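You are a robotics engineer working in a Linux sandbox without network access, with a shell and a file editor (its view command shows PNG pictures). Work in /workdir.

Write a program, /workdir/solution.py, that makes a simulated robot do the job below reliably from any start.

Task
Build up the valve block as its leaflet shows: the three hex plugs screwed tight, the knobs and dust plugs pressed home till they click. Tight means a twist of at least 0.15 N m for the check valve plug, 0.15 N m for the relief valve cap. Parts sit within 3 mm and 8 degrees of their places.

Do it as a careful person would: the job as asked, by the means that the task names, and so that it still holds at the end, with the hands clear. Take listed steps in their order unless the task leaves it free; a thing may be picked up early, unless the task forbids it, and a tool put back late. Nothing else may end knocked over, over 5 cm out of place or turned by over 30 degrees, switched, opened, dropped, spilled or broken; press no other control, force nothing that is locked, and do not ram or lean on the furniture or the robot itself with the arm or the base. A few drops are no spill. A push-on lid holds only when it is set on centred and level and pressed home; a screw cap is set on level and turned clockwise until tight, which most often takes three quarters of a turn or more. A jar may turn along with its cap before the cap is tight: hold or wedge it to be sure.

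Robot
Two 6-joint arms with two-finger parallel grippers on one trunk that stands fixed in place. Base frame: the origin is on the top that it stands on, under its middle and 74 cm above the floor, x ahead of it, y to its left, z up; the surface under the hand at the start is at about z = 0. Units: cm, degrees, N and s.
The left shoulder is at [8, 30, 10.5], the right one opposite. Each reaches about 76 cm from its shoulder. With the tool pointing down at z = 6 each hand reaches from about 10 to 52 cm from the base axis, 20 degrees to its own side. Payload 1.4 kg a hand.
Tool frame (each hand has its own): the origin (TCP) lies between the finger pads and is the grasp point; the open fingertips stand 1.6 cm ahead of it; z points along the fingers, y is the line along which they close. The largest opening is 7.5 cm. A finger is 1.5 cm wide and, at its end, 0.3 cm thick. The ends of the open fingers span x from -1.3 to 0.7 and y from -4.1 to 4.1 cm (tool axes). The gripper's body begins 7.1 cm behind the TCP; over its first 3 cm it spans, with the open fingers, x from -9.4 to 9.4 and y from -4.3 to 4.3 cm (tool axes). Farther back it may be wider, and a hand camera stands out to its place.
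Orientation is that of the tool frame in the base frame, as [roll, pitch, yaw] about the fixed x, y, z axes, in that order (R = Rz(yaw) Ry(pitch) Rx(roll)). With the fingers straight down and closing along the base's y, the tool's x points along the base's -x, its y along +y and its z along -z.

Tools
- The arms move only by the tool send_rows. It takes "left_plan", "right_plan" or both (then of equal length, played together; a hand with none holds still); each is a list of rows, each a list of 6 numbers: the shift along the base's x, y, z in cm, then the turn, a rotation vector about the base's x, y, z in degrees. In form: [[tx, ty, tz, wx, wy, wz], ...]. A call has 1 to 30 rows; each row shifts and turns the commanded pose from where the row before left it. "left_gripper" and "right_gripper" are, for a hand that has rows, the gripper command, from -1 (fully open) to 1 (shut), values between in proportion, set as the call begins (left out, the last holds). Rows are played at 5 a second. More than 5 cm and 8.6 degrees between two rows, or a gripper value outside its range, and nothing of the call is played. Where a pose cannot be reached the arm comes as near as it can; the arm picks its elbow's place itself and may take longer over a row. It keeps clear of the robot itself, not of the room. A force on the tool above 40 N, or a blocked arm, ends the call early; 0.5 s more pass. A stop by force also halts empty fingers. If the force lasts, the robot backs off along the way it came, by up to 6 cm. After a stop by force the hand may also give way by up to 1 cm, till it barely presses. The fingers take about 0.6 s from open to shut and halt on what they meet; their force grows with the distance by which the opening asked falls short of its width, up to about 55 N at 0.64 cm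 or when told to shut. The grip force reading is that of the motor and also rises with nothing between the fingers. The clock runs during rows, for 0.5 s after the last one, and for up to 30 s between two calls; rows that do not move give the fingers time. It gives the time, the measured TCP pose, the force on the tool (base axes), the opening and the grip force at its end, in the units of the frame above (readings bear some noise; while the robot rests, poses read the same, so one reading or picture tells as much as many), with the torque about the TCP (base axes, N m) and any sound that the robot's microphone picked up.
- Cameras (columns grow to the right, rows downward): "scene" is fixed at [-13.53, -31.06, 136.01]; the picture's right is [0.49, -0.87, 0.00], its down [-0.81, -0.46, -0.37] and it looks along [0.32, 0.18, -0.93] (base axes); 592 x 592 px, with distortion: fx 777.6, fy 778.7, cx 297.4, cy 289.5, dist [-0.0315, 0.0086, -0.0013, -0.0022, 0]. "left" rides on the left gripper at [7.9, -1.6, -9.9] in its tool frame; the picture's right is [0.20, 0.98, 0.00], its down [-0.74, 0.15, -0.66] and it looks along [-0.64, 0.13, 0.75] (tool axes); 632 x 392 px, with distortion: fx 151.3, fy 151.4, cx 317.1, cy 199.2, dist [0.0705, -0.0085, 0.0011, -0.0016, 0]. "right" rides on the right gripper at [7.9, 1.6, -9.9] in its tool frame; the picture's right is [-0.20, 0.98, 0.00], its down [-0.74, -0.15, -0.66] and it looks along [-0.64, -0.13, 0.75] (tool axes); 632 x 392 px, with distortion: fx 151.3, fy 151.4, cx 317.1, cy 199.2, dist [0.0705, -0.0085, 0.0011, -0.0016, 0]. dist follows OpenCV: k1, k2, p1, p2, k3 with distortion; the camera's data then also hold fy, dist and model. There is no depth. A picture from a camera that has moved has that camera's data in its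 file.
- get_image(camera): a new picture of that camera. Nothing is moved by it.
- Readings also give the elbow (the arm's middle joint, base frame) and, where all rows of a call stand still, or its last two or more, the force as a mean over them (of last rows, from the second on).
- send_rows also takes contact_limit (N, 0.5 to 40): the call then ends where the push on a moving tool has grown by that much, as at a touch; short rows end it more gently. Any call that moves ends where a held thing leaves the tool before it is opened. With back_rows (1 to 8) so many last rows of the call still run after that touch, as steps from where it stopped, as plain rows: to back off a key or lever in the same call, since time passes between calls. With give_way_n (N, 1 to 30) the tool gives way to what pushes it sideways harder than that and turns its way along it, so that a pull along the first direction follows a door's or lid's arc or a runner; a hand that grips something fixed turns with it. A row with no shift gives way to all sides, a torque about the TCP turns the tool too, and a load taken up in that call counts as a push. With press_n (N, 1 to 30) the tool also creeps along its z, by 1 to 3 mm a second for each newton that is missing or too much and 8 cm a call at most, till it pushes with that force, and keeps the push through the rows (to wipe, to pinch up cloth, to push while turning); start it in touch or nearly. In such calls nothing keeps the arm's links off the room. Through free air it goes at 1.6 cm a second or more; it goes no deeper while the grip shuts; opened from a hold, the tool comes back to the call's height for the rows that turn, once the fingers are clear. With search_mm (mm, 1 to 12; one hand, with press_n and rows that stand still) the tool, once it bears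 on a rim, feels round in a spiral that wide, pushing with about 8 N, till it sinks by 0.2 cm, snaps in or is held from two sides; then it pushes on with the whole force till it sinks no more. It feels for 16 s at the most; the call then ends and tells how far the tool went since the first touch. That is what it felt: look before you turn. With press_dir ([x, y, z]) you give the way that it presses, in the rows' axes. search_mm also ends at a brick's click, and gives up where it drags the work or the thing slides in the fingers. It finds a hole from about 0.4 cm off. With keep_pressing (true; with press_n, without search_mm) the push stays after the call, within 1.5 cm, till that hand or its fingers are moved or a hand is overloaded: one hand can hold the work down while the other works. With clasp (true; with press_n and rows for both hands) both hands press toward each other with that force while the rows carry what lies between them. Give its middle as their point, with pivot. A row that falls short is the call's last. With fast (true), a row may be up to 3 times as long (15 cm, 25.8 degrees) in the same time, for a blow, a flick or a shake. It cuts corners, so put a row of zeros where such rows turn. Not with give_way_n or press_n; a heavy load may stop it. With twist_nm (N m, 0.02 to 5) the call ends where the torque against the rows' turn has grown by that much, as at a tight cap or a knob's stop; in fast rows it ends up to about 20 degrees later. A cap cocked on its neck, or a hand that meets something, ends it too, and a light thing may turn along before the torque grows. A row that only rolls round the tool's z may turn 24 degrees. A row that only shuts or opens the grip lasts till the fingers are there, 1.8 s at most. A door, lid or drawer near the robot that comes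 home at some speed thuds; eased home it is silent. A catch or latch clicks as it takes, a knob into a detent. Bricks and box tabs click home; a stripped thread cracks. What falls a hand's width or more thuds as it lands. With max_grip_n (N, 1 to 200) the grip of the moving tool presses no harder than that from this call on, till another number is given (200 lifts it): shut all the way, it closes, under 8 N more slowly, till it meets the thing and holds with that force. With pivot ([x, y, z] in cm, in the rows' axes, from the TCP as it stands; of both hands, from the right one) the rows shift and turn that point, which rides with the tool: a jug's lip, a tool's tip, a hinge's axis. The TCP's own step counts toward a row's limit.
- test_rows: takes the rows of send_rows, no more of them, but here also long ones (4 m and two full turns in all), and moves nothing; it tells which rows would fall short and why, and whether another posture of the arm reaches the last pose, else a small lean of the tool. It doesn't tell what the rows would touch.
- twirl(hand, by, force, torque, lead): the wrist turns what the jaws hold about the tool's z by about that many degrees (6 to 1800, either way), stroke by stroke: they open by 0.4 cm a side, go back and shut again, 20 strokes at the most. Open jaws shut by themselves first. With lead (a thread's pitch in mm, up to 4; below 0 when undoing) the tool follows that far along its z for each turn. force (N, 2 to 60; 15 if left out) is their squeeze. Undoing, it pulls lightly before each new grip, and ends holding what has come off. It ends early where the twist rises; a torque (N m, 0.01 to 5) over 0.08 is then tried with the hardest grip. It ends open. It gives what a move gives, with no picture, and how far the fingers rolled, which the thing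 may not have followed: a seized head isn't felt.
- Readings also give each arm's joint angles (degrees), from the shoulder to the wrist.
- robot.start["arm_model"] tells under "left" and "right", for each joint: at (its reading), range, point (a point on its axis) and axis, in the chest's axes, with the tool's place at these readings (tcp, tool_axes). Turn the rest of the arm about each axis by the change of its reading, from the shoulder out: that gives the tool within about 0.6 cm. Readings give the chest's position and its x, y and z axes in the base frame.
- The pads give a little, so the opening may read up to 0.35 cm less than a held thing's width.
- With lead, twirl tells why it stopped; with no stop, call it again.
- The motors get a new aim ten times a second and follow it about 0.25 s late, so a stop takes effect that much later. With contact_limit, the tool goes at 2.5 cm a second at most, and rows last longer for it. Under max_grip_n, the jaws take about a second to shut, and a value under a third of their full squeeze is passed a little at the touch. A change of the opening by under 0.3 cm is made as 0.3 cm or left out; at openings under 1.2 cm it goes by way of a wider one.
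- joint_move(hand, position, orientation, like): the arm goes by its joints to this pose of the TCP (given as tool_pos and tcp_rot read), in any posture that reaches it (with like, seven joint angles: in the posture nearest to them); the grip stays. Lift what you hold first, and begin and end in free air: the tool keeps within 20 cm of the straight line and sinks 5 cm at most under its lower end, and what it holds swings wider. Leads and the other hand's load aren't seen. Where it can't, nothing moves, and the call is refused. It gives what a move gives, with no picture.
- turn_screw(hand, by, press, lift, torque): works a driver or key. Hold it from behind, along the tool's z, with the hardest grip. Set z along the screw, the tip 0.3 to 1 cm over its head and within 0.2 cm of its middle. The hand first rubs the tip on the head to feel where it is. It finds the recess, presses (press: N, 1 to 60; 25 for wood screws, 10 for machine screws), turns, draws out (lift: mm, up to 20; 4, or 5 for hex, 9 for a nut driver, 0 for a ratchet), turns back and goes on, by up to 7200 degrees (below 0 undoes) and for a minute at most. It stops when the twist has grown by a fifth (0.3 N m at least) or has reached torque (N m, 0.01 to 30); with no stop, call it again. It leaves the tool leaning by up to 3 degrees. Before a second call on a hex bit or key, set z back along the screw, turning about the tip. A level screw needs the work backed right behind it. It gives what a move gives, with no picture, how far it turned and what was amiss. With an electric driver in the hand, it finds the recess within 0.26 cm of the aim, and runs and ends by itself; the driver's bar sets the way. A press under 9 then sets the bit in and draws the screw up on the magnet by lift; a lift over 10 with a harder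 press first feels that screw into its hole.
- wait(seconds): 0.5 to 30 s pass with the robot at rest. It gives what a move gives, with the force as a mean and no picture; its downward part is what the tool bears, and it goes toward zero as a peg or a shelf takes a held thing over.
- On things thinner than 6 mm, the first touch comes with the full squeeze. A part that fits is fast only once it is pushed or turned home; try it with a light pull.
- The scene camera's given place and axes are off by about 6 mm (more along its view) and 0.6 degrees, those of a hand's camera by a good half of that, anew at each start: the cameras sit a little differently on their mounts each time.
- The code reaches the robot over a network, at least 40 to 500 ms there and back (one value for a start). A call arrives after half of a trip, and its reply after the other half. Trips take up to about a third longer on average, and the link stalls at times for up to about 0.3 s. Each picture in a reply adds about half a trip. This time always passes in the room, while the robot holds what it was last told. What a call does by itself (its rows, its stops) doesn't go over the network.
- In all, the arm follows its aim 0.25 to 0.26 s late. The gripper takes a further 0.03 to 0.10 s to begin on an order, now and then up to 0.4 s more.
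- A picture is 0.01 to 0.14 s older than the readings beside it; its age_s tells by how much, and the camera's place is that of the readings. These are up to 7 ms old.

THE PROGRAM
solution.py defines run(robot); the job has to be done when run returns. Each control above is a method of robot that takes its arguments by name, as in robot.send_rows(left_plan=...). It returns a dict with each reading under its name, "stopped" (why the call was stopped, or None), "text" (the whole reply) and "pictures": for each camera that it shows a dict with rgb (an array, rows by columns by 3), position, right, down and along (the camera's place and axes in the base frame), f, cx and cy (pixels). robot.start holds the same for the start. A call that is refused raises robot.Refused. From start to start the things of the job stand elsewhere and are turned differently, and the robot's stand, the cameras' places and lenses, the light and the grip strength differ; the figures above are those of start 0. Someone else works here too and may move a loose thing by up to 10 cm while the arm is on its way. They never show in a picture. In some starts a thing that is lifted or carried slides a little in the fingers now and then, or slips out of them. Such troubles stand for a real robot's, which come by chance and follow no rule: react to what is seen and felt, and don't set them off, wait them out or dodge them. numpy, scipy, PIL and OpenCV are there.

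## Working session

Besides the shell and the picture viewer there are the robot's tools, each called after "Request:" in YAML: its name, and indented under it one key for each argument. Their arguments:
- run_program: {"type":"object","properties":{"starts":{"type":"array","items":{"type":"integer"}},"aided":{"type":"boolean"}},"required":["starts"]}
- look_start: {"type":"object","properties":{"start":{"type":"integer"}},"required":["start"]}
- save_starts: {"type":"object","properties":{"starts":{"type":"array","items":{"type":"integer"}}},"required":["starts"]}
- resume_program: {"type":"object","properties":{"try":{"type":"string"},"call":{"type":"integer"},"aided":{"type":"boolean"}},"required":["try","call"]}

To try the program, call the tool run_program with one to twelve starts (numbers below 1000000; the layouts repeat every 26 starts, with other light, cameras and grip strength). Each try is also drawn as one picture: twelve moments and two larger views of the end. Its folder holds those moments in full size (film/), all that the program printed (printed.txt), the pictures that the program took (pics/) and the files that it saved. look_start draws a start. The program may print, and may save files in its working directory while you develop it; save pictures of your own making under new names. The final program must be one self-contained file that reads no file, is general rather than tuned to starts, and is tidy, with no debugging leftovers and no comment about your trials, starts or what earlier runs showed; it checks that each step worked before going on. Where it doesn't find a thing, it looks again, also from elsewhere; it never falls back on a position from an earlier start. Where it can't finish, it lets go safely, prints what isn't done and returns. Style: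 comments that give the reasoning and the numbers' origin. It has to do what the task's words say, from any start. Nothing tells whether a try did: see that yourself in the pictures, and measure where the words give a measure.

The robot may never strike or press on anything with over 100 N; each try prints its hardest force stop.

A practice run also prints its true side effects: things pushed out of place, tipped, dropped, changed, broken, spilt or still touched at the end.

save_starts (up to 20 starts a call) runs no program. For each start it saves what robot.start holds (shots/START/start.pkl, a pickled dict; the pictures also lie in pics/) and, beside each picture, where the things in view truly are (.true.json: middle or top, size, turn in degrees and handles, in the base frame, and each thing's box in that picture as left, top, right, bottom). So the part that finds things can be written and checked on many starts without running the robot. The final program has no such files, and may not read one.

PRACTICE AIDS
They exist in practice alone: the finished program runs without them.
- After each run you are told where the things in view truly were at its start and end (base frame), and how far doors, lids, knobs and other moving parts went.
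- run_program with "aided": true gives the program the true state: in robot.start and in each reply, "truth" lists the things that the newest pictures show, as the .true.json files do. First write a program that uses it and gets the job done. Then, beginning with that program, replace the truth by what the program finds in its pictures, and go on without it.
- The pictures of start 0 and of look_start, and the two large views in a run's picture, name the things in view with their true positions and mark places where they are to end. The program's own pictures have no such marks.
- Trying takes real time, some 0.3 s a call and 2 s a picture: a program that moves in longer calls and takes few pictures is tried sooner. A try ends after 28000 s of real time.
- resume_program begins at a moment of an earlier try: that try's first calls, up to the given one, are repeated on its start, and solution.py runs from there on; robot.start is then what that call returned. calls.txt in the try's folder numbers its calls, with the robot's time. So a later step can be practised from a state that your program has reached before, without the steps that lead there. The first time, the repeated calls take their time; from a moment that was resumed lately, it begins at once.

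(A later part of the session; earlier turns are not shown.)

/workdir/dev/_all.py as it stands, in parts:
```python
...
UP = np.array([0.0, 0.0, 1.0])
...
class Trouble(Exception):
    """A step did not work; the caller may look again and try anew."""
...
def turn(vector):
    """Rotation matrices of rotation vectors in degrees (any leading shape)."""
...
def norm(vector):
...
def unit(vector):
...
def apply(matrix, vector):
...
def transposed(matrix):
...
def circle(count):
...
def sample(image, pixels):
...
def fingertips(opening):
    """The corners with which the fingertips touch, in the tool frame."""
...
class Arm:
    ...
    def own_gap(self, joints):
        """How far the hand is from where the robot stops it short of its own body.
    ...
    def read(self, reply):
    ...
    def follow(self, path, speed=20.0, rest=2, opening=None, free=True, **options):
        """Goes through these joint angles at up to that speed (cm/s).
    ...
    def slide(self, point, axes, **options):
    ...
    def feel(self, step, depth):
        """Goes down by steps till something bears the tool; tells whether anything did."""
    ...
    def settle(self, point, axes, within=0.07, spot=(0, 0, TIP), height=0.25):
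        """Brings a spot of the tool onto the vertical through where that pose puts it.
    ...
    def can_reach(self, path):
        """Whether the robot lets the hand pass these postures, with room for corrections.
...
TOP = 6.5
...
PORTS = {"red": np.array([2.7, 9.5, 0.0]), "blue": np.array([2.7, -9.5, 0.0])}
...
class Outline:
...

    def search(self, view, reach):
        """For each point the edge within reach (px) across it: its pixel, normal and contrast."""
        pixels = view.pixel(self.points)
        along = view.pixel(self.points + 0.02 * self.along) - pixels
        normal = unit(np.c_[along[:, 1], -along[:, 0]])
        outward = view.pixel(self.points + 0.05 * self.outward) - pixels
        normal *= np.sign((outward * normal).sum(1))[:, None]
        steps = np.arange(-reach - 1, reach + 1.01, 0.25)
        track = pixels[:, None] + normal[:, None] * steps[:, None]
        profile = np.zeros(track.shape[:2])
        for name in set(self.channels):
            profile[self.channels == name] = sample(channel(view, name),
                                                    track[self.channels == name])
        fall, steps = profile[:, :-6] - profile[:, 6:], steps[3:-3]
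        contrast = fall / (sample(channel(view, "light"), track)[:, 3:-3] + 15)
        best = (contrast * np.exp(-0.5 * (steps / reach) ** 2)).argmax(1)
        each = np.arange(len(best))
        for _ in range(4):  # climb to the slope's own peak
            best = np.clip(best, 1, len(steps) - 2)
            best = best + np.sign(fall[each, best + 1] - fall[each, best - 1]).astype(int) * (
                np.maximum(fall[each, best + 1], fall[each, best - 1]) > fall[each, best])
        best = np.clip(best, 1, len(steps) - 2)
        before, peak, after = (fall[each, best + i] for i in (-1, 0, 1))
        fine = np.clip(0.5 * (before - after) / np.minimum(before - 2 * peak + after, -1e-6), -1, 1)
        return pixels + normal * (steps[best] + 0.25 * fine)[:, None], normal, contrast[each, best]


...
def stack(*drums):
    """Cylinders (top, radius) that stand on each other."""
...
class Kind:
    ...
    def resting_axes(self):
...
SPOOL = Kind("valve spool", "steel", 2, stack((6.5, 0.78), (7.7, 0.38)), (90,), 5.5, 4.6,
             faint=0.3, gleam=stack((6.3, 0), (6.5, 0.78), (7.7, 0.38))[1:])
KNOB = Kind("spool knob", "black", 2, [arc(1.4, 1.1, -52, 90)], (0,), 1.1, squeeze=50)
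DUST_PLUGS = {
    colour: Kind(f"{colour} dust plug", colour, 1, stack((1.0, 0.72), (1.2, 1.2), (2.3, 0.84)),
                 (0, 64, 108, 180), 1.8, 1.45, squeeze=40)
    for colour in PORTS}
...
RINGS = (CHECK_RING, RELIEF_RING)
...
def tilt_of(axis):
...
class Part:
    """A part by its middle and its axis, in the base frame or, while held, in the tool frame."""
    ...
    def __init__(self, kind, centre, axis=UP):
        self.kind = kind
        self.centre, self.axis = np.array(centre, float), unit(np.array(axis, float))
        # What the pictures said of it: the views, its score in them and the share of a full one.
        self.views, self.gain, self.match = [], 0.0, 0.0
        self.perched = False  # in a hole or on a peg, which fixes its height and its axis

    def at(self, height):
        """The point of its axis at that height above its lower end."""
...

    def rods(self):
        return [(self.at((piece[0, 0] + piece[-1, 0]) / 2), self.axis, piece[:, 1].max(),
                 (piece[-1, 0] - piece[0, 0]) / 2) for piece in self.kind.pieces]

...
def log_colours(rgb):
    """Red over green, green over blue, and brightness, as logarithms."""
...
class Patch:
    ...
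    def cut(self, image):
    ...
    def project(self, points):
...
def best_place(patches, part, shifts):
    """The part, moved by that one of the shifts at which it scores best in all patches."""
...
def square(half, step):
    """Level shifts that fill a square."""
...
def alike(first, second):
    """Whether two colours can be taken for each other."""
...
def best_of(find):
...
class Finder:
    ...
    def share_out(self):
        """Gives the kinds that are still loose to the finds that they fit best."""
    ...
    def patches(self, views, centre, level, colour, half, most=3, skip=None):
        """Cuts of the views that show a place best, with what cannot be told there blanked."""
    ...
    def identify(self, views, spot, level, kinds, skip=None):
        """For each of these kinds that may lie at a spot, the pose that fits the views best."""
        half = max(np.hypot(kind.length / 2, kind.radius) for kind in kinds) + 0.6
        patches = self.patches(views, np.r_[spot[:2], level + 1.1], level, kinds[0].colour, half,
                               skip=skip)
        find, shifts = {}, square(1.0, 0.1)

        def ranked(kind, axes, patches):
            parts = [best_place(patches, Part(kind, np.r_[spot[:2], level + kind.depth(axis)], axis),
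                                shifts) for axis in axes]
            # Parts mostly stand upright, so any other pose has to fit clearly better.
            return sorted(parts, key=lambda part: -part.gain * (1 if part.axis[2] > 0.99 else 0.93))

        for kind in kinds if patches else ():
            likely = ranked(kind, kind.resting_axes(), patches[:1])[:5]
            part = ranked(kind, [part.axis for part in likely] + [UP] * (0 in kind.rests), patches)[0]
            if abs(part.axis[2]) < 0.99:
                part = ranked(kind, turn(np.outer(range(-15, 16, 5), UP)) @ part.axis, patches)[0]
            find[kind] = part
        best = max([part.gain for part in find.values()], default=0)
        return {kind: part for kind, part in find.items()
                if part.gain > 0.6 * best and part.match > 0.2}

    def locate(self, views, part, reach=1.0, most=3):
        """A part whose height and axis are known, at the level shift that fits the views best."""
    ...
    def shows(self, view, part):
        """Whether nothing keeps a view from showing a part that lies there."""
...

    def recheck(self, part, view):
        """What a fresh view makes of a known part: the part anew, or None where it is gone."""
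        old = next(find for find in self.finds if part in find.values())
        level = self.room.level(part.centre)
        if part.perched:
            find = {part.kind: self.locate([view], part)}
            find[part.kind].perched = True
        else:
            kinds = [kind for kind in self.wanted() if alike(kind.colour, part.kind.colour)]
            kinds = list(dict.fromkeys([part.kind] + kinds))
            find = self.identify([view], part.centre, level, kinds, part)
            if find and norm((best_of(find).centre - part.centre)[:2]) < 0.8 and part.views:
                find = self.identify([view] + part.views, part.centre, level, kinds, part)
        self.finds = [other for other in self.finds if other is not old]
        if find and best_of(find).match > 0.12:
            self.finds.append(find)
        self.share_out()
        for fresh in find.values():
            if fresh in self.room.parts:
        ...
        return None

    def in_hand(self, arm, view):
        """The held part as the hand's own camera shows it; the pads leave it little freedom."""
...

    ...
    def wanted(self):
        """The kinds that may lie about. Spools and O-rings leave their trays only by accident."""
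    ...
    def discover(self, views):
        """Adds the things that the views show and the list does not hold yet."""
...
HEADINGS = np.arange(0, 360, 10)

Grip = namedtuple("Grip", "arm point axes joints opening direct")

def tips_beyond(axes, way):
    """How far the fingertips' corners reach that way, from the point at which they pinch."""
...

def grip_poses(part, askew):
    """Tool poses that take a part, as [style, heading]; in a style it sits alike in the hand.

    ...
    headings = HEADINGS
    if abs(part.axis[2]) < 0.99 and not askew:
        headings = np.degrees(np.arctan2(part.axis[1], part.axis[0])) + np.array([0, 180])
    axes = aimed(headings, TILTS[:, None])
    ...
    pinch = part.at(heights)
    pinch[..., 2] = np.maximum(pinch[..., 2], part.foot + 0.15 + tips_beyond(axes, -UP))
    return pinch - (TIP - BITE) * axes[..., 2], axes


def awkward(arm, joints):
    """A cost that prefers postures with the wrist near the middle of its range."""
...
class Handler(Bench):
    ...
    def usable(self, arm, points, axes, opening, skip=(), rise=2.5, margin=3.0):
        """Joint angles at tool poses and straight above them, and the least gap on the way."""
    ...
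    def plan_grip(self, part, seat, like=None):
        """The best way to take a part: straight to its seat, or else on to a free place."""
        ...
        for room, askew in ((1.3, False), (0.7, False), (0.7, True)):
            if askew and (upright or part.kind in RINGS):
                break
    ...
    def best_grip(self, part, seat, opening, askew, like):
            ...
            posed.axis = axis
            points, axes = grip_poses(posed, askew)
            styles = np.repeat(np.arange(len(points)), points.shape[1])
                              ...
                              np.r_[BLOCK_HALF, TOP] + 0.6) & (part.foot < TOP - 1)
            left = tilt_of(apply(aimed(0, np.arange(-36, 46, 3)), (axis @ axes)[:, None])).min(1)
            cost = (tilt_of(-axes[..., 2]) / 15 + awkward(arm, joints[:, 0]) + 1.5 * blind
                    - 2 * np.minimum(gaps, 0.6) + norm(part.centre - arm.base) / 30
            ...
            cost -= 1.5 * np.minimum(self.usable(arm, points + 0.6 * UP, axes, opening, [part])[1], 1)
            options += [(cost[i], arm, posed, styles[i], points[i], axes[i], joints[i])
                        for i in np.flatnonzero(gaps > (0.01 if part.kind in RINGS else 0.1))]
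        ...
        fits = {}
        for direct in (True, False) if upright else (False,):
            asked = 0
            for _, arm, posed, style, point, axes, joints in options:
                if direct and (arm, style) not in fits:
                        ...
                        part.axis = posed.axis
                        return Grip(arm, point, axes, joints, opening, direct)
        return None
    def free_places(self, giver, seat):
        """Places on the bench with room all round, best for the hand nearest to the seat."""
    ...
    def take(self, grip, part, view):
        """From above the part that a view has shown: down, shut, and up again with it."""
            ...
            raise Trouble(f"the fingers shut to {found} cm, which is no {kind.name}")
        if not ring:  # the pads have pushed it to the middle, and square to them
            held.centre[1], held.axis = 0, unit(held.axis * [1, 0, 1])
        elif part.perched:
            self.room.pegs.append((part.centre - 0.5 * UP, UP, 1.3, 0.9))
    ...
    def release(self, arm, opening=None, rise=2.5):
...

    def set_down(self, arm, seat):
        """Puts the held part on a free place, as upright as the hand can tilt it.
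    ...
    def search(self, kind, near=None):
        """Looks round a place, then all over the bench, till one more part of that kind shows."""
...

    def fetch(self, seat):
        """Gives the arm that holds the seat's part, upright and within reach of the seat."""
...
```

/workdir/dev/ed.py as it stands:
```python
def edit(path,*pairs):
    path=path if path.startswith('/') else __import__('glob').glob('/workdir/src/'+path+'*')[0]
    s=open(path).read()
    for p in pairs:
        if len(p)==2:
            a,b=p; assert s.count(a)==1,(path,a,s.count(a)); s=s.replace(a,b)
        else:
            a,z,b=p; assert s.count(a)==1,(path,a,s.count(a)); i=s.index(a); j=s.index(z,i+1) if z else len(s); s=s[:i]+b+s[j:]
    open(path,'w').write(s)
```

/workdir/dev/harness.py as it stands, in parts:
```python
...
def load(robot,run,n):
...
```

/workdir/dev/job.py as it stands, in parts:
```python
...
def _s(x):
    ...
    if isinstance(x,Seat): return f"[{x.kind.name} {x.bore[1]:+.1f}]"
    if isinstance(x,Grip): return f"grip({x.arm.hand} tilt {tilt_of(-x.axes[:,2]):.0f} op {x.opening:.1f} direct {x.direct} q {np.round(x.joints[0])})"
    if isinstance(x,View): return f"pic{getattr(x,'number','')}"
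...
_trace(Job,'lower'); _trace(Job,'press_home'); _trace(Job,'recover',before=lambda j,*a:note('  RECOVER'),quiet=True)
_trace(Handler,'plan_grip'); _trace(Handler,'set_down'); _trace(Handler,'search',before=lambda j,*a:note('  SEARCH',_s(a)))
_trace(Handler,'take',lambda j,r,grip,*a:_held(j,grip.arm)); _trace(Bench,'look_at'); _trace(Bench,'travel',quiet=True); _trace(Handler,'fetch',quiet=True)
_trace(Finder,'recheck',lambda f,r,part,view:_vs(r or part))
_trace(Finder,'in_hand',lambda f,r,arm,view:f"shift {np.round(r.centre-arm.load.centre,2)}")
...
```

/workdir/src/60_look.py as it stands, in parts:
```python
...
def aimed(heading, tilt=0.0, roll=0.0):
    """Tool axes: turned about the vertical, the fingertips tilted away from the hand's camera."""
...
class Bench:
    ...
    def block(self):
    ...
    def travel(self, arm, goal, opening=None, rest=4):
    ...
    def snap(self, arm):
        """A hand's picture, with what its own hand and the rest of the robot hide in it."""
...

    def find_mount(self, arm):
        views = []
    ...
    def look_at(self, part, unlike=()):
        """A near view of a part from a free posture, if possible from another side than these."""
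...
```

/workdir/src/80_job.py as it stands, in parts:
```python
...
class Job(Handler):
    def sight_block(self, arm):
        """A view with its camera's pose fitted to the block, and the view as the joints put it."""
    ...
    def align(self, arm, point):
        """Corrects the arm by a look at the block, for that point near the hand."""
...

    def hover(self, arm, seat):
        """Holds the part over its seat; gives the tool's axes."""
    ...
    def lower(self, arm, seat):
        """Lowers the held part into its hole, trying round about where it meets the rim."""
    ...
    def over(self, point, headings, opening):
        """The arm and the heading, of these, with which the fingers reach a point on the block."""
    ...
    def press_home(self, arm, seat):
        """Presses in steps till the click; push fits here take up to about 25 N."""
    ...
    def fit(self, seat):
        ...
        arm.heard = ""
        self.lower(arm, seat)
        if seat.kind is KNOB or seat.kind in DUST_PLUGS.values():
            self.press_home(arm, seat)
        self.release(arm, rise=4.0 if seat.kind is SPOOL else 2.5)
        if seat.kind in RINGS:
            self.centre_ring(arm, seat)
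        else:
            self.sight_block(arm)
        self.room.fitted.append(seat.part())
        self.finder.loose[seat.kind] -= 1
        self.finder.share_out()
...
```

```bash
cd /workdir/dev; python - <<'P'
from ed import edit
edit('40',
('''        self.perched = False  # in a hole or on a peg, which fixes its height and its axis
''','''        self.doubtful = False  # another pose would fit them nearly as well
        self.perched = False  # in a hole or on a peg, which fixes its height and its axis
'''),
('''    def rods(self):
''','''    def tip(self, axis):
        """Turns it about its waist."""
        self.centre = self.at(self.kind.waist) + (self.kind.length / 2 - self.kind.waist) * axis
        self.axis = axis

    def rods(self):
'''))
edit('55',
('''        find, shifts = {}, square(1.0, 0.1)
''','''        best = max([part.gain''','''        find, shifts = {}, square(1.0, 0.1)
        # Parts mostly stand upright, so in far views any other pose has to fit clearly better.
        handicap = 0.98 if sum(patch.range < 21 for patch in patches) > 2 else 0.93

        def ranked(kind, axes, patches):
            parts = [best_place(patches, Part(kind, np.r_[spot[:2], level + kind.depth(axis)], axis),
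                                shifts) for axis in axes]
            return sorted(parts, key=lambda part: -part.gain * (part.axis[2] > 0.99 or handicap))

        for kind in kinds if patches else ():
            likely = [part.axis for part in ranked(kind, kind.resting_axes(), patches[:2])[:6]]
            part, *rivals = ranked(kind, likely + [UP] * (0 in kind.rests), patches)
            if abs(part.axis[2]) < 0.99:
                part = ranked(kind, turn(np.outer(range(-15, 16, 5), UP)) @ part.axis, patches)[0]
            part.doubtful = any(rival.gain > 0.87 * part.gain for rival in rivals
                                if abs(rival.axis[2] - part.axis[2]) > 0.1)
            find[kind] = part
'''),
('    def recheck(self, part, view):','    def in_hand','''    def find_hole(self, knob, views):
        """Tips a knob to where a view shows its hole, the only mark on it; tells if one does.

        The hole is darker than the flat round it by over 0.65, other spots by 0.35 at most.
        """
        level, options = self.room.level(knob.centre), [(0.48, None)]
        aside = square(0.9, 0.05)[:, :2]
        aside = aside[norm(aside) < 0.92]
        for patch in self.patches(views, knob.centre, level, "black", 2.0, 4, knob):
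            middle = best_place([patch], knob, square(0.8, 0.1)).at(KNOB.waist)
            light = log_colours(patch.cut(patch.view.rgb))[..., 2]
            ways = aside @ patch.plane - np.sqrt(1 - norm(aside) ** 2)[:, None] * patch.ray
            first = unit(np.cross(ways, patch.plane[0]))
            spokes = circle(8)[:, :2] @ np.stack([first, np.cross(ways, first)], 1)
            hole, flat = (sample(light, patch.project(middle + KNOB.waist * ways[:, None] + radius
                                                      * spokes)) for radius in (0.2, 0.68))
            depth = np.sort(flat, 1)[:, :3].mean(1) - hole.mean(1)
            if patch.range < 28:
                options.append((depth.max(), -ways[depth.argmax()]))
        axis = max(options, key=lambda option: option[0])[1]
        if axis is not None:
            knob.tip(axis)
            if not knob.perched:
                knob.centre[2], knob.perched = level + KNOB.depth(axis), True
        return axis is not None

    def recheck(self, part, views):
        """What fresh views make of a known part: the part anew, or None where it is gone.

        It is placed as the first view shows it.
        """
        old = next(find for find in self.finds if part in find.values())
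        level, known = self.room.level(part.centre), views + part.views
        if part.perched:
            find = {part.kind: self.locate(views[:1], part)}
            find[part.kind].perched = True
        else:
            kinds = [kind for kind in self.wanted() if alike(kind.colour, part.kind.colour)]
            kinds = list(dict.fromkeys([part.kind] + kinds))
            find = self.identify(views, part.centre, level, kinds, part)
            if find and norm((best_of(find).centre - part.centre)[:2]) < 0.8 and part.views:
                find = self.identify(known, part.centre, level, kinds, part)
            else:
                known = views
        self.finds = [other for other in self.finds if other is not old]
        if find and best_of(find).match > 0.12:
            self.finds.append(find)
        self.share_out()
        for fresh in find.values():
            if fresh in self.room.parts:
                if fresh.kind is KNOB:
                    fresh.doubtful = not self.find_hole(fresh, known)
                fresh.centre = (self.locate(views[:1], fresh, 0.6) or fresh).centre
                return fresh
        return None

'''))
edit('70',
('Grip = namedtuple("Grip", "arm point axes joints opening direct")','Grip = namedtuple("Grip", "arm point axes joints opening direct left")'),
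('def grip_poses(part, askew):','def grip_poses(part, floor, askew):'),
('''    if abs(part.axis[2]) < 0.99 and not askew:
''','''    if abs(part.axis[2]) < 0.99 and not askew and kind is not KNOB:
'''),
('part.foot + 0.15 + tips_beyond(axes, -UP))','floor + 0.15 + tips_beyond(axes, -UP))'),
('''            if askew and (upright or part.kind in RINGS):''','''            if askew and (upright or part.kind in (*RINGS, KNOB)):'''),
('''            points, axes = grip_poses(posed, askew)''','''            points, axes = grip_poses(posed, max(part.foot, self.room.level(part.centre)), askew)'''),
('''            left = tilt_of(apply(aimed(0, np.arange(-36, 46, 3)), (axis @ axes)[:, None])).min(1)
''','''            # The tilt that is left when the hand has tilted the other way as far as it can.
            left = tilt_of(apply(aimed(0, np.arange(-39, 46, 3)), (axis @ axes)[:, None])).min(1)
'''),
('''(cost[i], arm, posed, styles[i], points[i], axes[i], joints[i])''','''(cost[i], arm, posed, styles[i], points[i], axes[i], joints[i], left[i])'''),
('''        for direct in (True, False) if upright else (False,):
            asked = 0
            for _, arm, posed, style, point, axes, joints in options:''','''        for direct in (True, False) if upright or part.kind is SPOOL else (False,):
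            asked = 0
            for _, arm, posed, style, point, axes, joints, left in options:'''),
('''Grip(arm, point, axes, joints, opening, direct)''','''Grip(arm, point, axes, joints, opening, direct, left)'''),
('''        if not ring:  # the pads have pushed it to the middle, and square to them
            held.centre[1], held.axis = 0, unit(held.axis * [1, 0, 1])
''','''        if kind is KNOB:  # the pads push a part to the middle, and a drum square to them
            held.centre[1] -= held.at(kind.waist)[1]
        elif not ring:
            held.centre[1], held.axis = 0, unit(held.axis * [1, 0, 1])
'''),
('    def set_down(self, arm, seat):','    def search(self','''    def rest_poses(self, arm, seat, tilt):
        """Tool poses that put the held part down at that tilt, with their costs.

        From 22 degrees a part rights itself. A knob that is not upright would roll back, so it
        is rested in one of the block's ports, which holds it at any tilt.
        """
        held, kind = arm.load, arm.load.kind
        axes = aimed(0, np.arange(-46, 50, 3.0))
        if kind in RINGS:
            side = unit(np.cross(held.axis, [1, 0, 0]))
            axes = np.array([[np.cross(side, held.axis), side, held.axis]])
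        miss = np.abs(tilt_of(axes @ held.axis) - tilt)
        keep = miss < (22 if tilt == 0 else miss.min() + 15 if kind is KNOB else 5)
        axes = (turn(np.outer(HEADINGS[::2], UP))[:, None] @ axes[keep]).reshape(-1, 3, 3)
        miss = np.tile(miss[keep], len(HEADINGS[::2]))
        if kind is KNOB and tilt:  # a ball of 1.4 cm in a hole of 1.03 cm
            places = np.array([place for place in self.block.point(list(PORTS.values()))
                               if all(norm(part.centre - place) > 3 for part in self.room.parts)])
            points = places[:, None] + 0.97 * UP - axes @ held.at(kind.waist)
        else:
            places = self.free_places(arm, seat)[:48:4]
            drop = np.maximum(kind.depth(axes @ held.axis) - (axes @ held.centre)[:, 2],
                              -(fingertips(arm.width + 0.7) @ transposed(axes))[..., 2].min(1))
            points = places[:, None] - (axes @ held.centre) * [1, 1, 0] + np.outer(drop + 0.03, UP)
        cost = np.maximum(miss, 2) / 3 + np.arange(len(places))[:, None] / 4
        return points.reshape(-1, 3), np.tile(axes, (len(places), 1, 1)), cost.ravel()

    def plan_rest(self, arm, seat):
        """Where to put the held part: upright, or else so that the next grip gets it further."""
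        held, kind = arm.load, arm.load.kind
        for tilt in (0, 1) if kind is KNOB else kind.rests:
            points, axes, cost = self.rest_poses(arm, seat, tilt)
            if not len(points):
                continue
            joints, gaps = self.usable(arm, points + 0.1 * UP, axes, arm.width + 1.2)
            cost += awkward(arm, joints[:, 0]) - np.minimum(arm.own_gap(joints[:, 0]), 3)
            cost += self.room.random.uniform(0, 2 if tilt else 0, len(cost))
            options = []
            for i in [i for i in cost.argsort() if gaps[i] > 0][:12]:
                part = held.posed(points[i], axes[i])
                if tilt == 0:
                    part = Part(kind, np.r_[part.centre[:2], kind.length / 2])
                try:
                    left = self.plan_grip(part, seat).left if tilt else 0
                except Trouble:
                    left = 180
                if arm.can_reach(joints[i, ::-1]):
                    options.append((left, points[i], axes[i], joints[i, 1], part))
                    if left < max(18, tilt_of(part.axis) - 72):
                        break
            if options:
                return min(options, key=lambda option: option[0])[1:]
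        raise Trouble(f"there is no place for the {kind.name}")

    def set_down(self, arm, seat):
        """Puts the held part on a free place, as upright as the hand can tilt it."""
        point, axes, above, part = self.plan_rest(arm, seat)
        part.perched = part.centre[2] > TOP
        self.travel(arm, above)
        if part.perched:
            self.align(arm, part.centre)
        arm.slide(point + 0.6 * UP, axes, speed=5.0, rest=3)
        if part.perched:
            arm.settle(point + 0.6 * UP, axes, 0.12)
        arm.feel(0.35, 2.0)
        arm.follow([arm.joints], free=False)  # takes the weight off it
        part.gain = part.match = 2.0
        self.finder.finds.append({part.kind: part})
        self.release(arm, arm.width + 1.2)
        self.finder.share_out()
        return part

'''),
('    def fetch(self, seat):',None,'''    def confirm(self, part, arm):
        """A fresh view of a part, if possible from where the hand is, and the part as it shows."""
        view = self.snap(arm)
        if not self.finder.shows(view, part):
            view = self.look_at(part)
        return view, self.finder.recheck(part, [view]) if self.finder.shows(view, part) else part

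    def examine(self, part, view):
        """Looks at a part from two more sides to tell how it lies."""
        views = [view]
        for _ in range(2):
            views.append(self.look_at(part, views))
        if self.finder.shows(view, part):
            self.finder.recheck(part, views)

    def fetch(self, seat):
        """Gives the arm that holds the seat's part, upright and within reach of the seat."""
        kind, examined, spot = seat.kind, None, None
        for _ in range(24):
            parts = [part for part in self.room.parts if part.kind is kind]
            if not parts:
                self.search(kind)
                if not any(part.kind is kind for part in self.room.parts):
                    break
                continue
            # Of a pair, the left one goes to the left seat.
            part = min(parts, key=lambda part: -part.centre[1] * seat.bore[1] if spot is None
                       else norm(part.centre - spot))
            grip = self.plan_grip(part, seat)
            self.travel(grip.arm, grip.joints[1], grip.opening)
            view, fresh = self.confirm(part, grip.arm)
            spot = (fresh or part).centre
            if fresh is None:
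                self.finder.discover([view])
                if sum(other.kind is kind for other in self.room.parts) < len(parts):
                    self.search(kind, spot)
            elif fresh.doubtful and (examined is None or norm(spot - examined) > 1.5):
                self.examine(fresh, view)
                examined = spot
            elif fresh.kind is kind and norm(spot - part.centre) < 1.2:
                better = self.plan_grip(fresh, seat)
                if better.left < grip.left - 15 or fresh.axis @ part.axis < 0.8:
                    continue
                try:
                    grip = self.plan_grip(fresh, seat, grip)
                except Trouble:
                    continue
                if np.abs(grip.joints[1] - grip.arm.joints).max() > 4:
                    self.travel(grip.arm, grip.joints[1], grip.opening, rest=1)
                self.failures.append(grip)
                self.take(grip, fresh, view)
                self.failures.pop()
                if grip.direct:
                    return grip.arm
                spot, examined = self.set_down(grip.arm, seat).centre, None
        raise Trouble(f"no {kind.name} could be taken")
'''))
s=open('/workdir/src/80_job.py').read()
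i=s.index('    def sight_block'); j=s.index('    def hover')
blk=s[i:j]; open('/workdir/src/80_job.py','w').write(s[:i]+s[j:])
edit('60',('    def find_mount(self, arm):',blk+'    def find_mount(self, arm):'))
edit('70',('''                better = self.plan_grip(fresh, seat)
                if better.left < grip.left - 15 or fresh.axis @ part.axis < 0.8:
                    continue
''','''                if abs(fresh.axis @ part.axis) < 0.9 or abs(fresh.axis[2] - part.axis[2]) > 0.2:
                    continue
'''))
edit('80',
('''        self.lower(arm, seat)
        if seat.kind is KNOB or seat.kind in DUST_PLUGS.values():
            self.press_home(arm, seat)
''','''        try:
            self.lower(arm, seat)
            if seat.kind is KNOB or seat.kind in DUST_PLUGS.values():
                self.press_home(arm, seat)
        except Trouble:
            if seat.kind is KNOB and arm.load is not None:
                # Its hole is somewhere underneath, and will show when it is turned over.
                arm.load.tip(-arm.load.axis)
            raise
'''))
P
grep -n "def _main" -A10 job.py | head -0; sed -i "s/_trace(Finder,'recheck',lambda f,r,part,view:_vs(r or part))/_trace(Finder,'recheck',lambda f,r,part,view:str(_vs(r or part))+(' DOUBT' if r and r.doubtful else ''))\n_trace(Finder,'find_hole',lambda f,r,k,v:k.axis); _trace(Handler,'plan_rest')/; s/_trace(Handler,'plan_grip'); /_trace(Handler,'plan_grip',quiet=True); /" job.py; sed -i 's/direct {x.direct} q/direct {x.direct} left {x.left:.0f} q/' job.py; grep -n "def look_at" -A24 ../src/60_look.py | head -5
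```

```text
202:    def look_at(self, part, unlike=()):
203-        """A near view of a part from a free posture, if possible from another side than these."""
204-        level, grey = self.room.level(part.centre), part.kind.colour in GREYS
205-        probes = part.centre + np.vstack([np.zeros(3), part.kind.radius * circle(6)])
206-        options = []
```

```bash
cd /workdir && ls && wc -l src/* && cat build.sh
```

```text
build.sh
dev
pics
res.sh
runs
shots
solution.py
src
src_v1
start0
tools_truth.py
v
   122 src/10_base.py
   411 src/20_arm.py
   299 src/30_block.py
   313 src/40_parts.py
   175 src/50_room.py
   351 src/55_find.py
   223 src/60_look.py
   402 src/70_handle.py
   272 src/80_job.py
  2568 total
#!/bin/bash
# usage: build.sh [dev/expN.py]   (no argument: final program)
cd /workdir
python - "$@" <<'P'
import glob,sys
s='\n\n'.join(open(f).read() for f in sorted(glob.glob('src/*.py')))
if len(sys.argv)>1:
    s=s.replace('def run(robot)','def _run(robot)')+'\n\n'+open('dev/harness.py').read()+'\n\n'+''.join(open(f).read()+'\n' for f in sys.argv[1:])
open('solution.py','w').write(s)
compile(s,'solution.py','exec')
P
```

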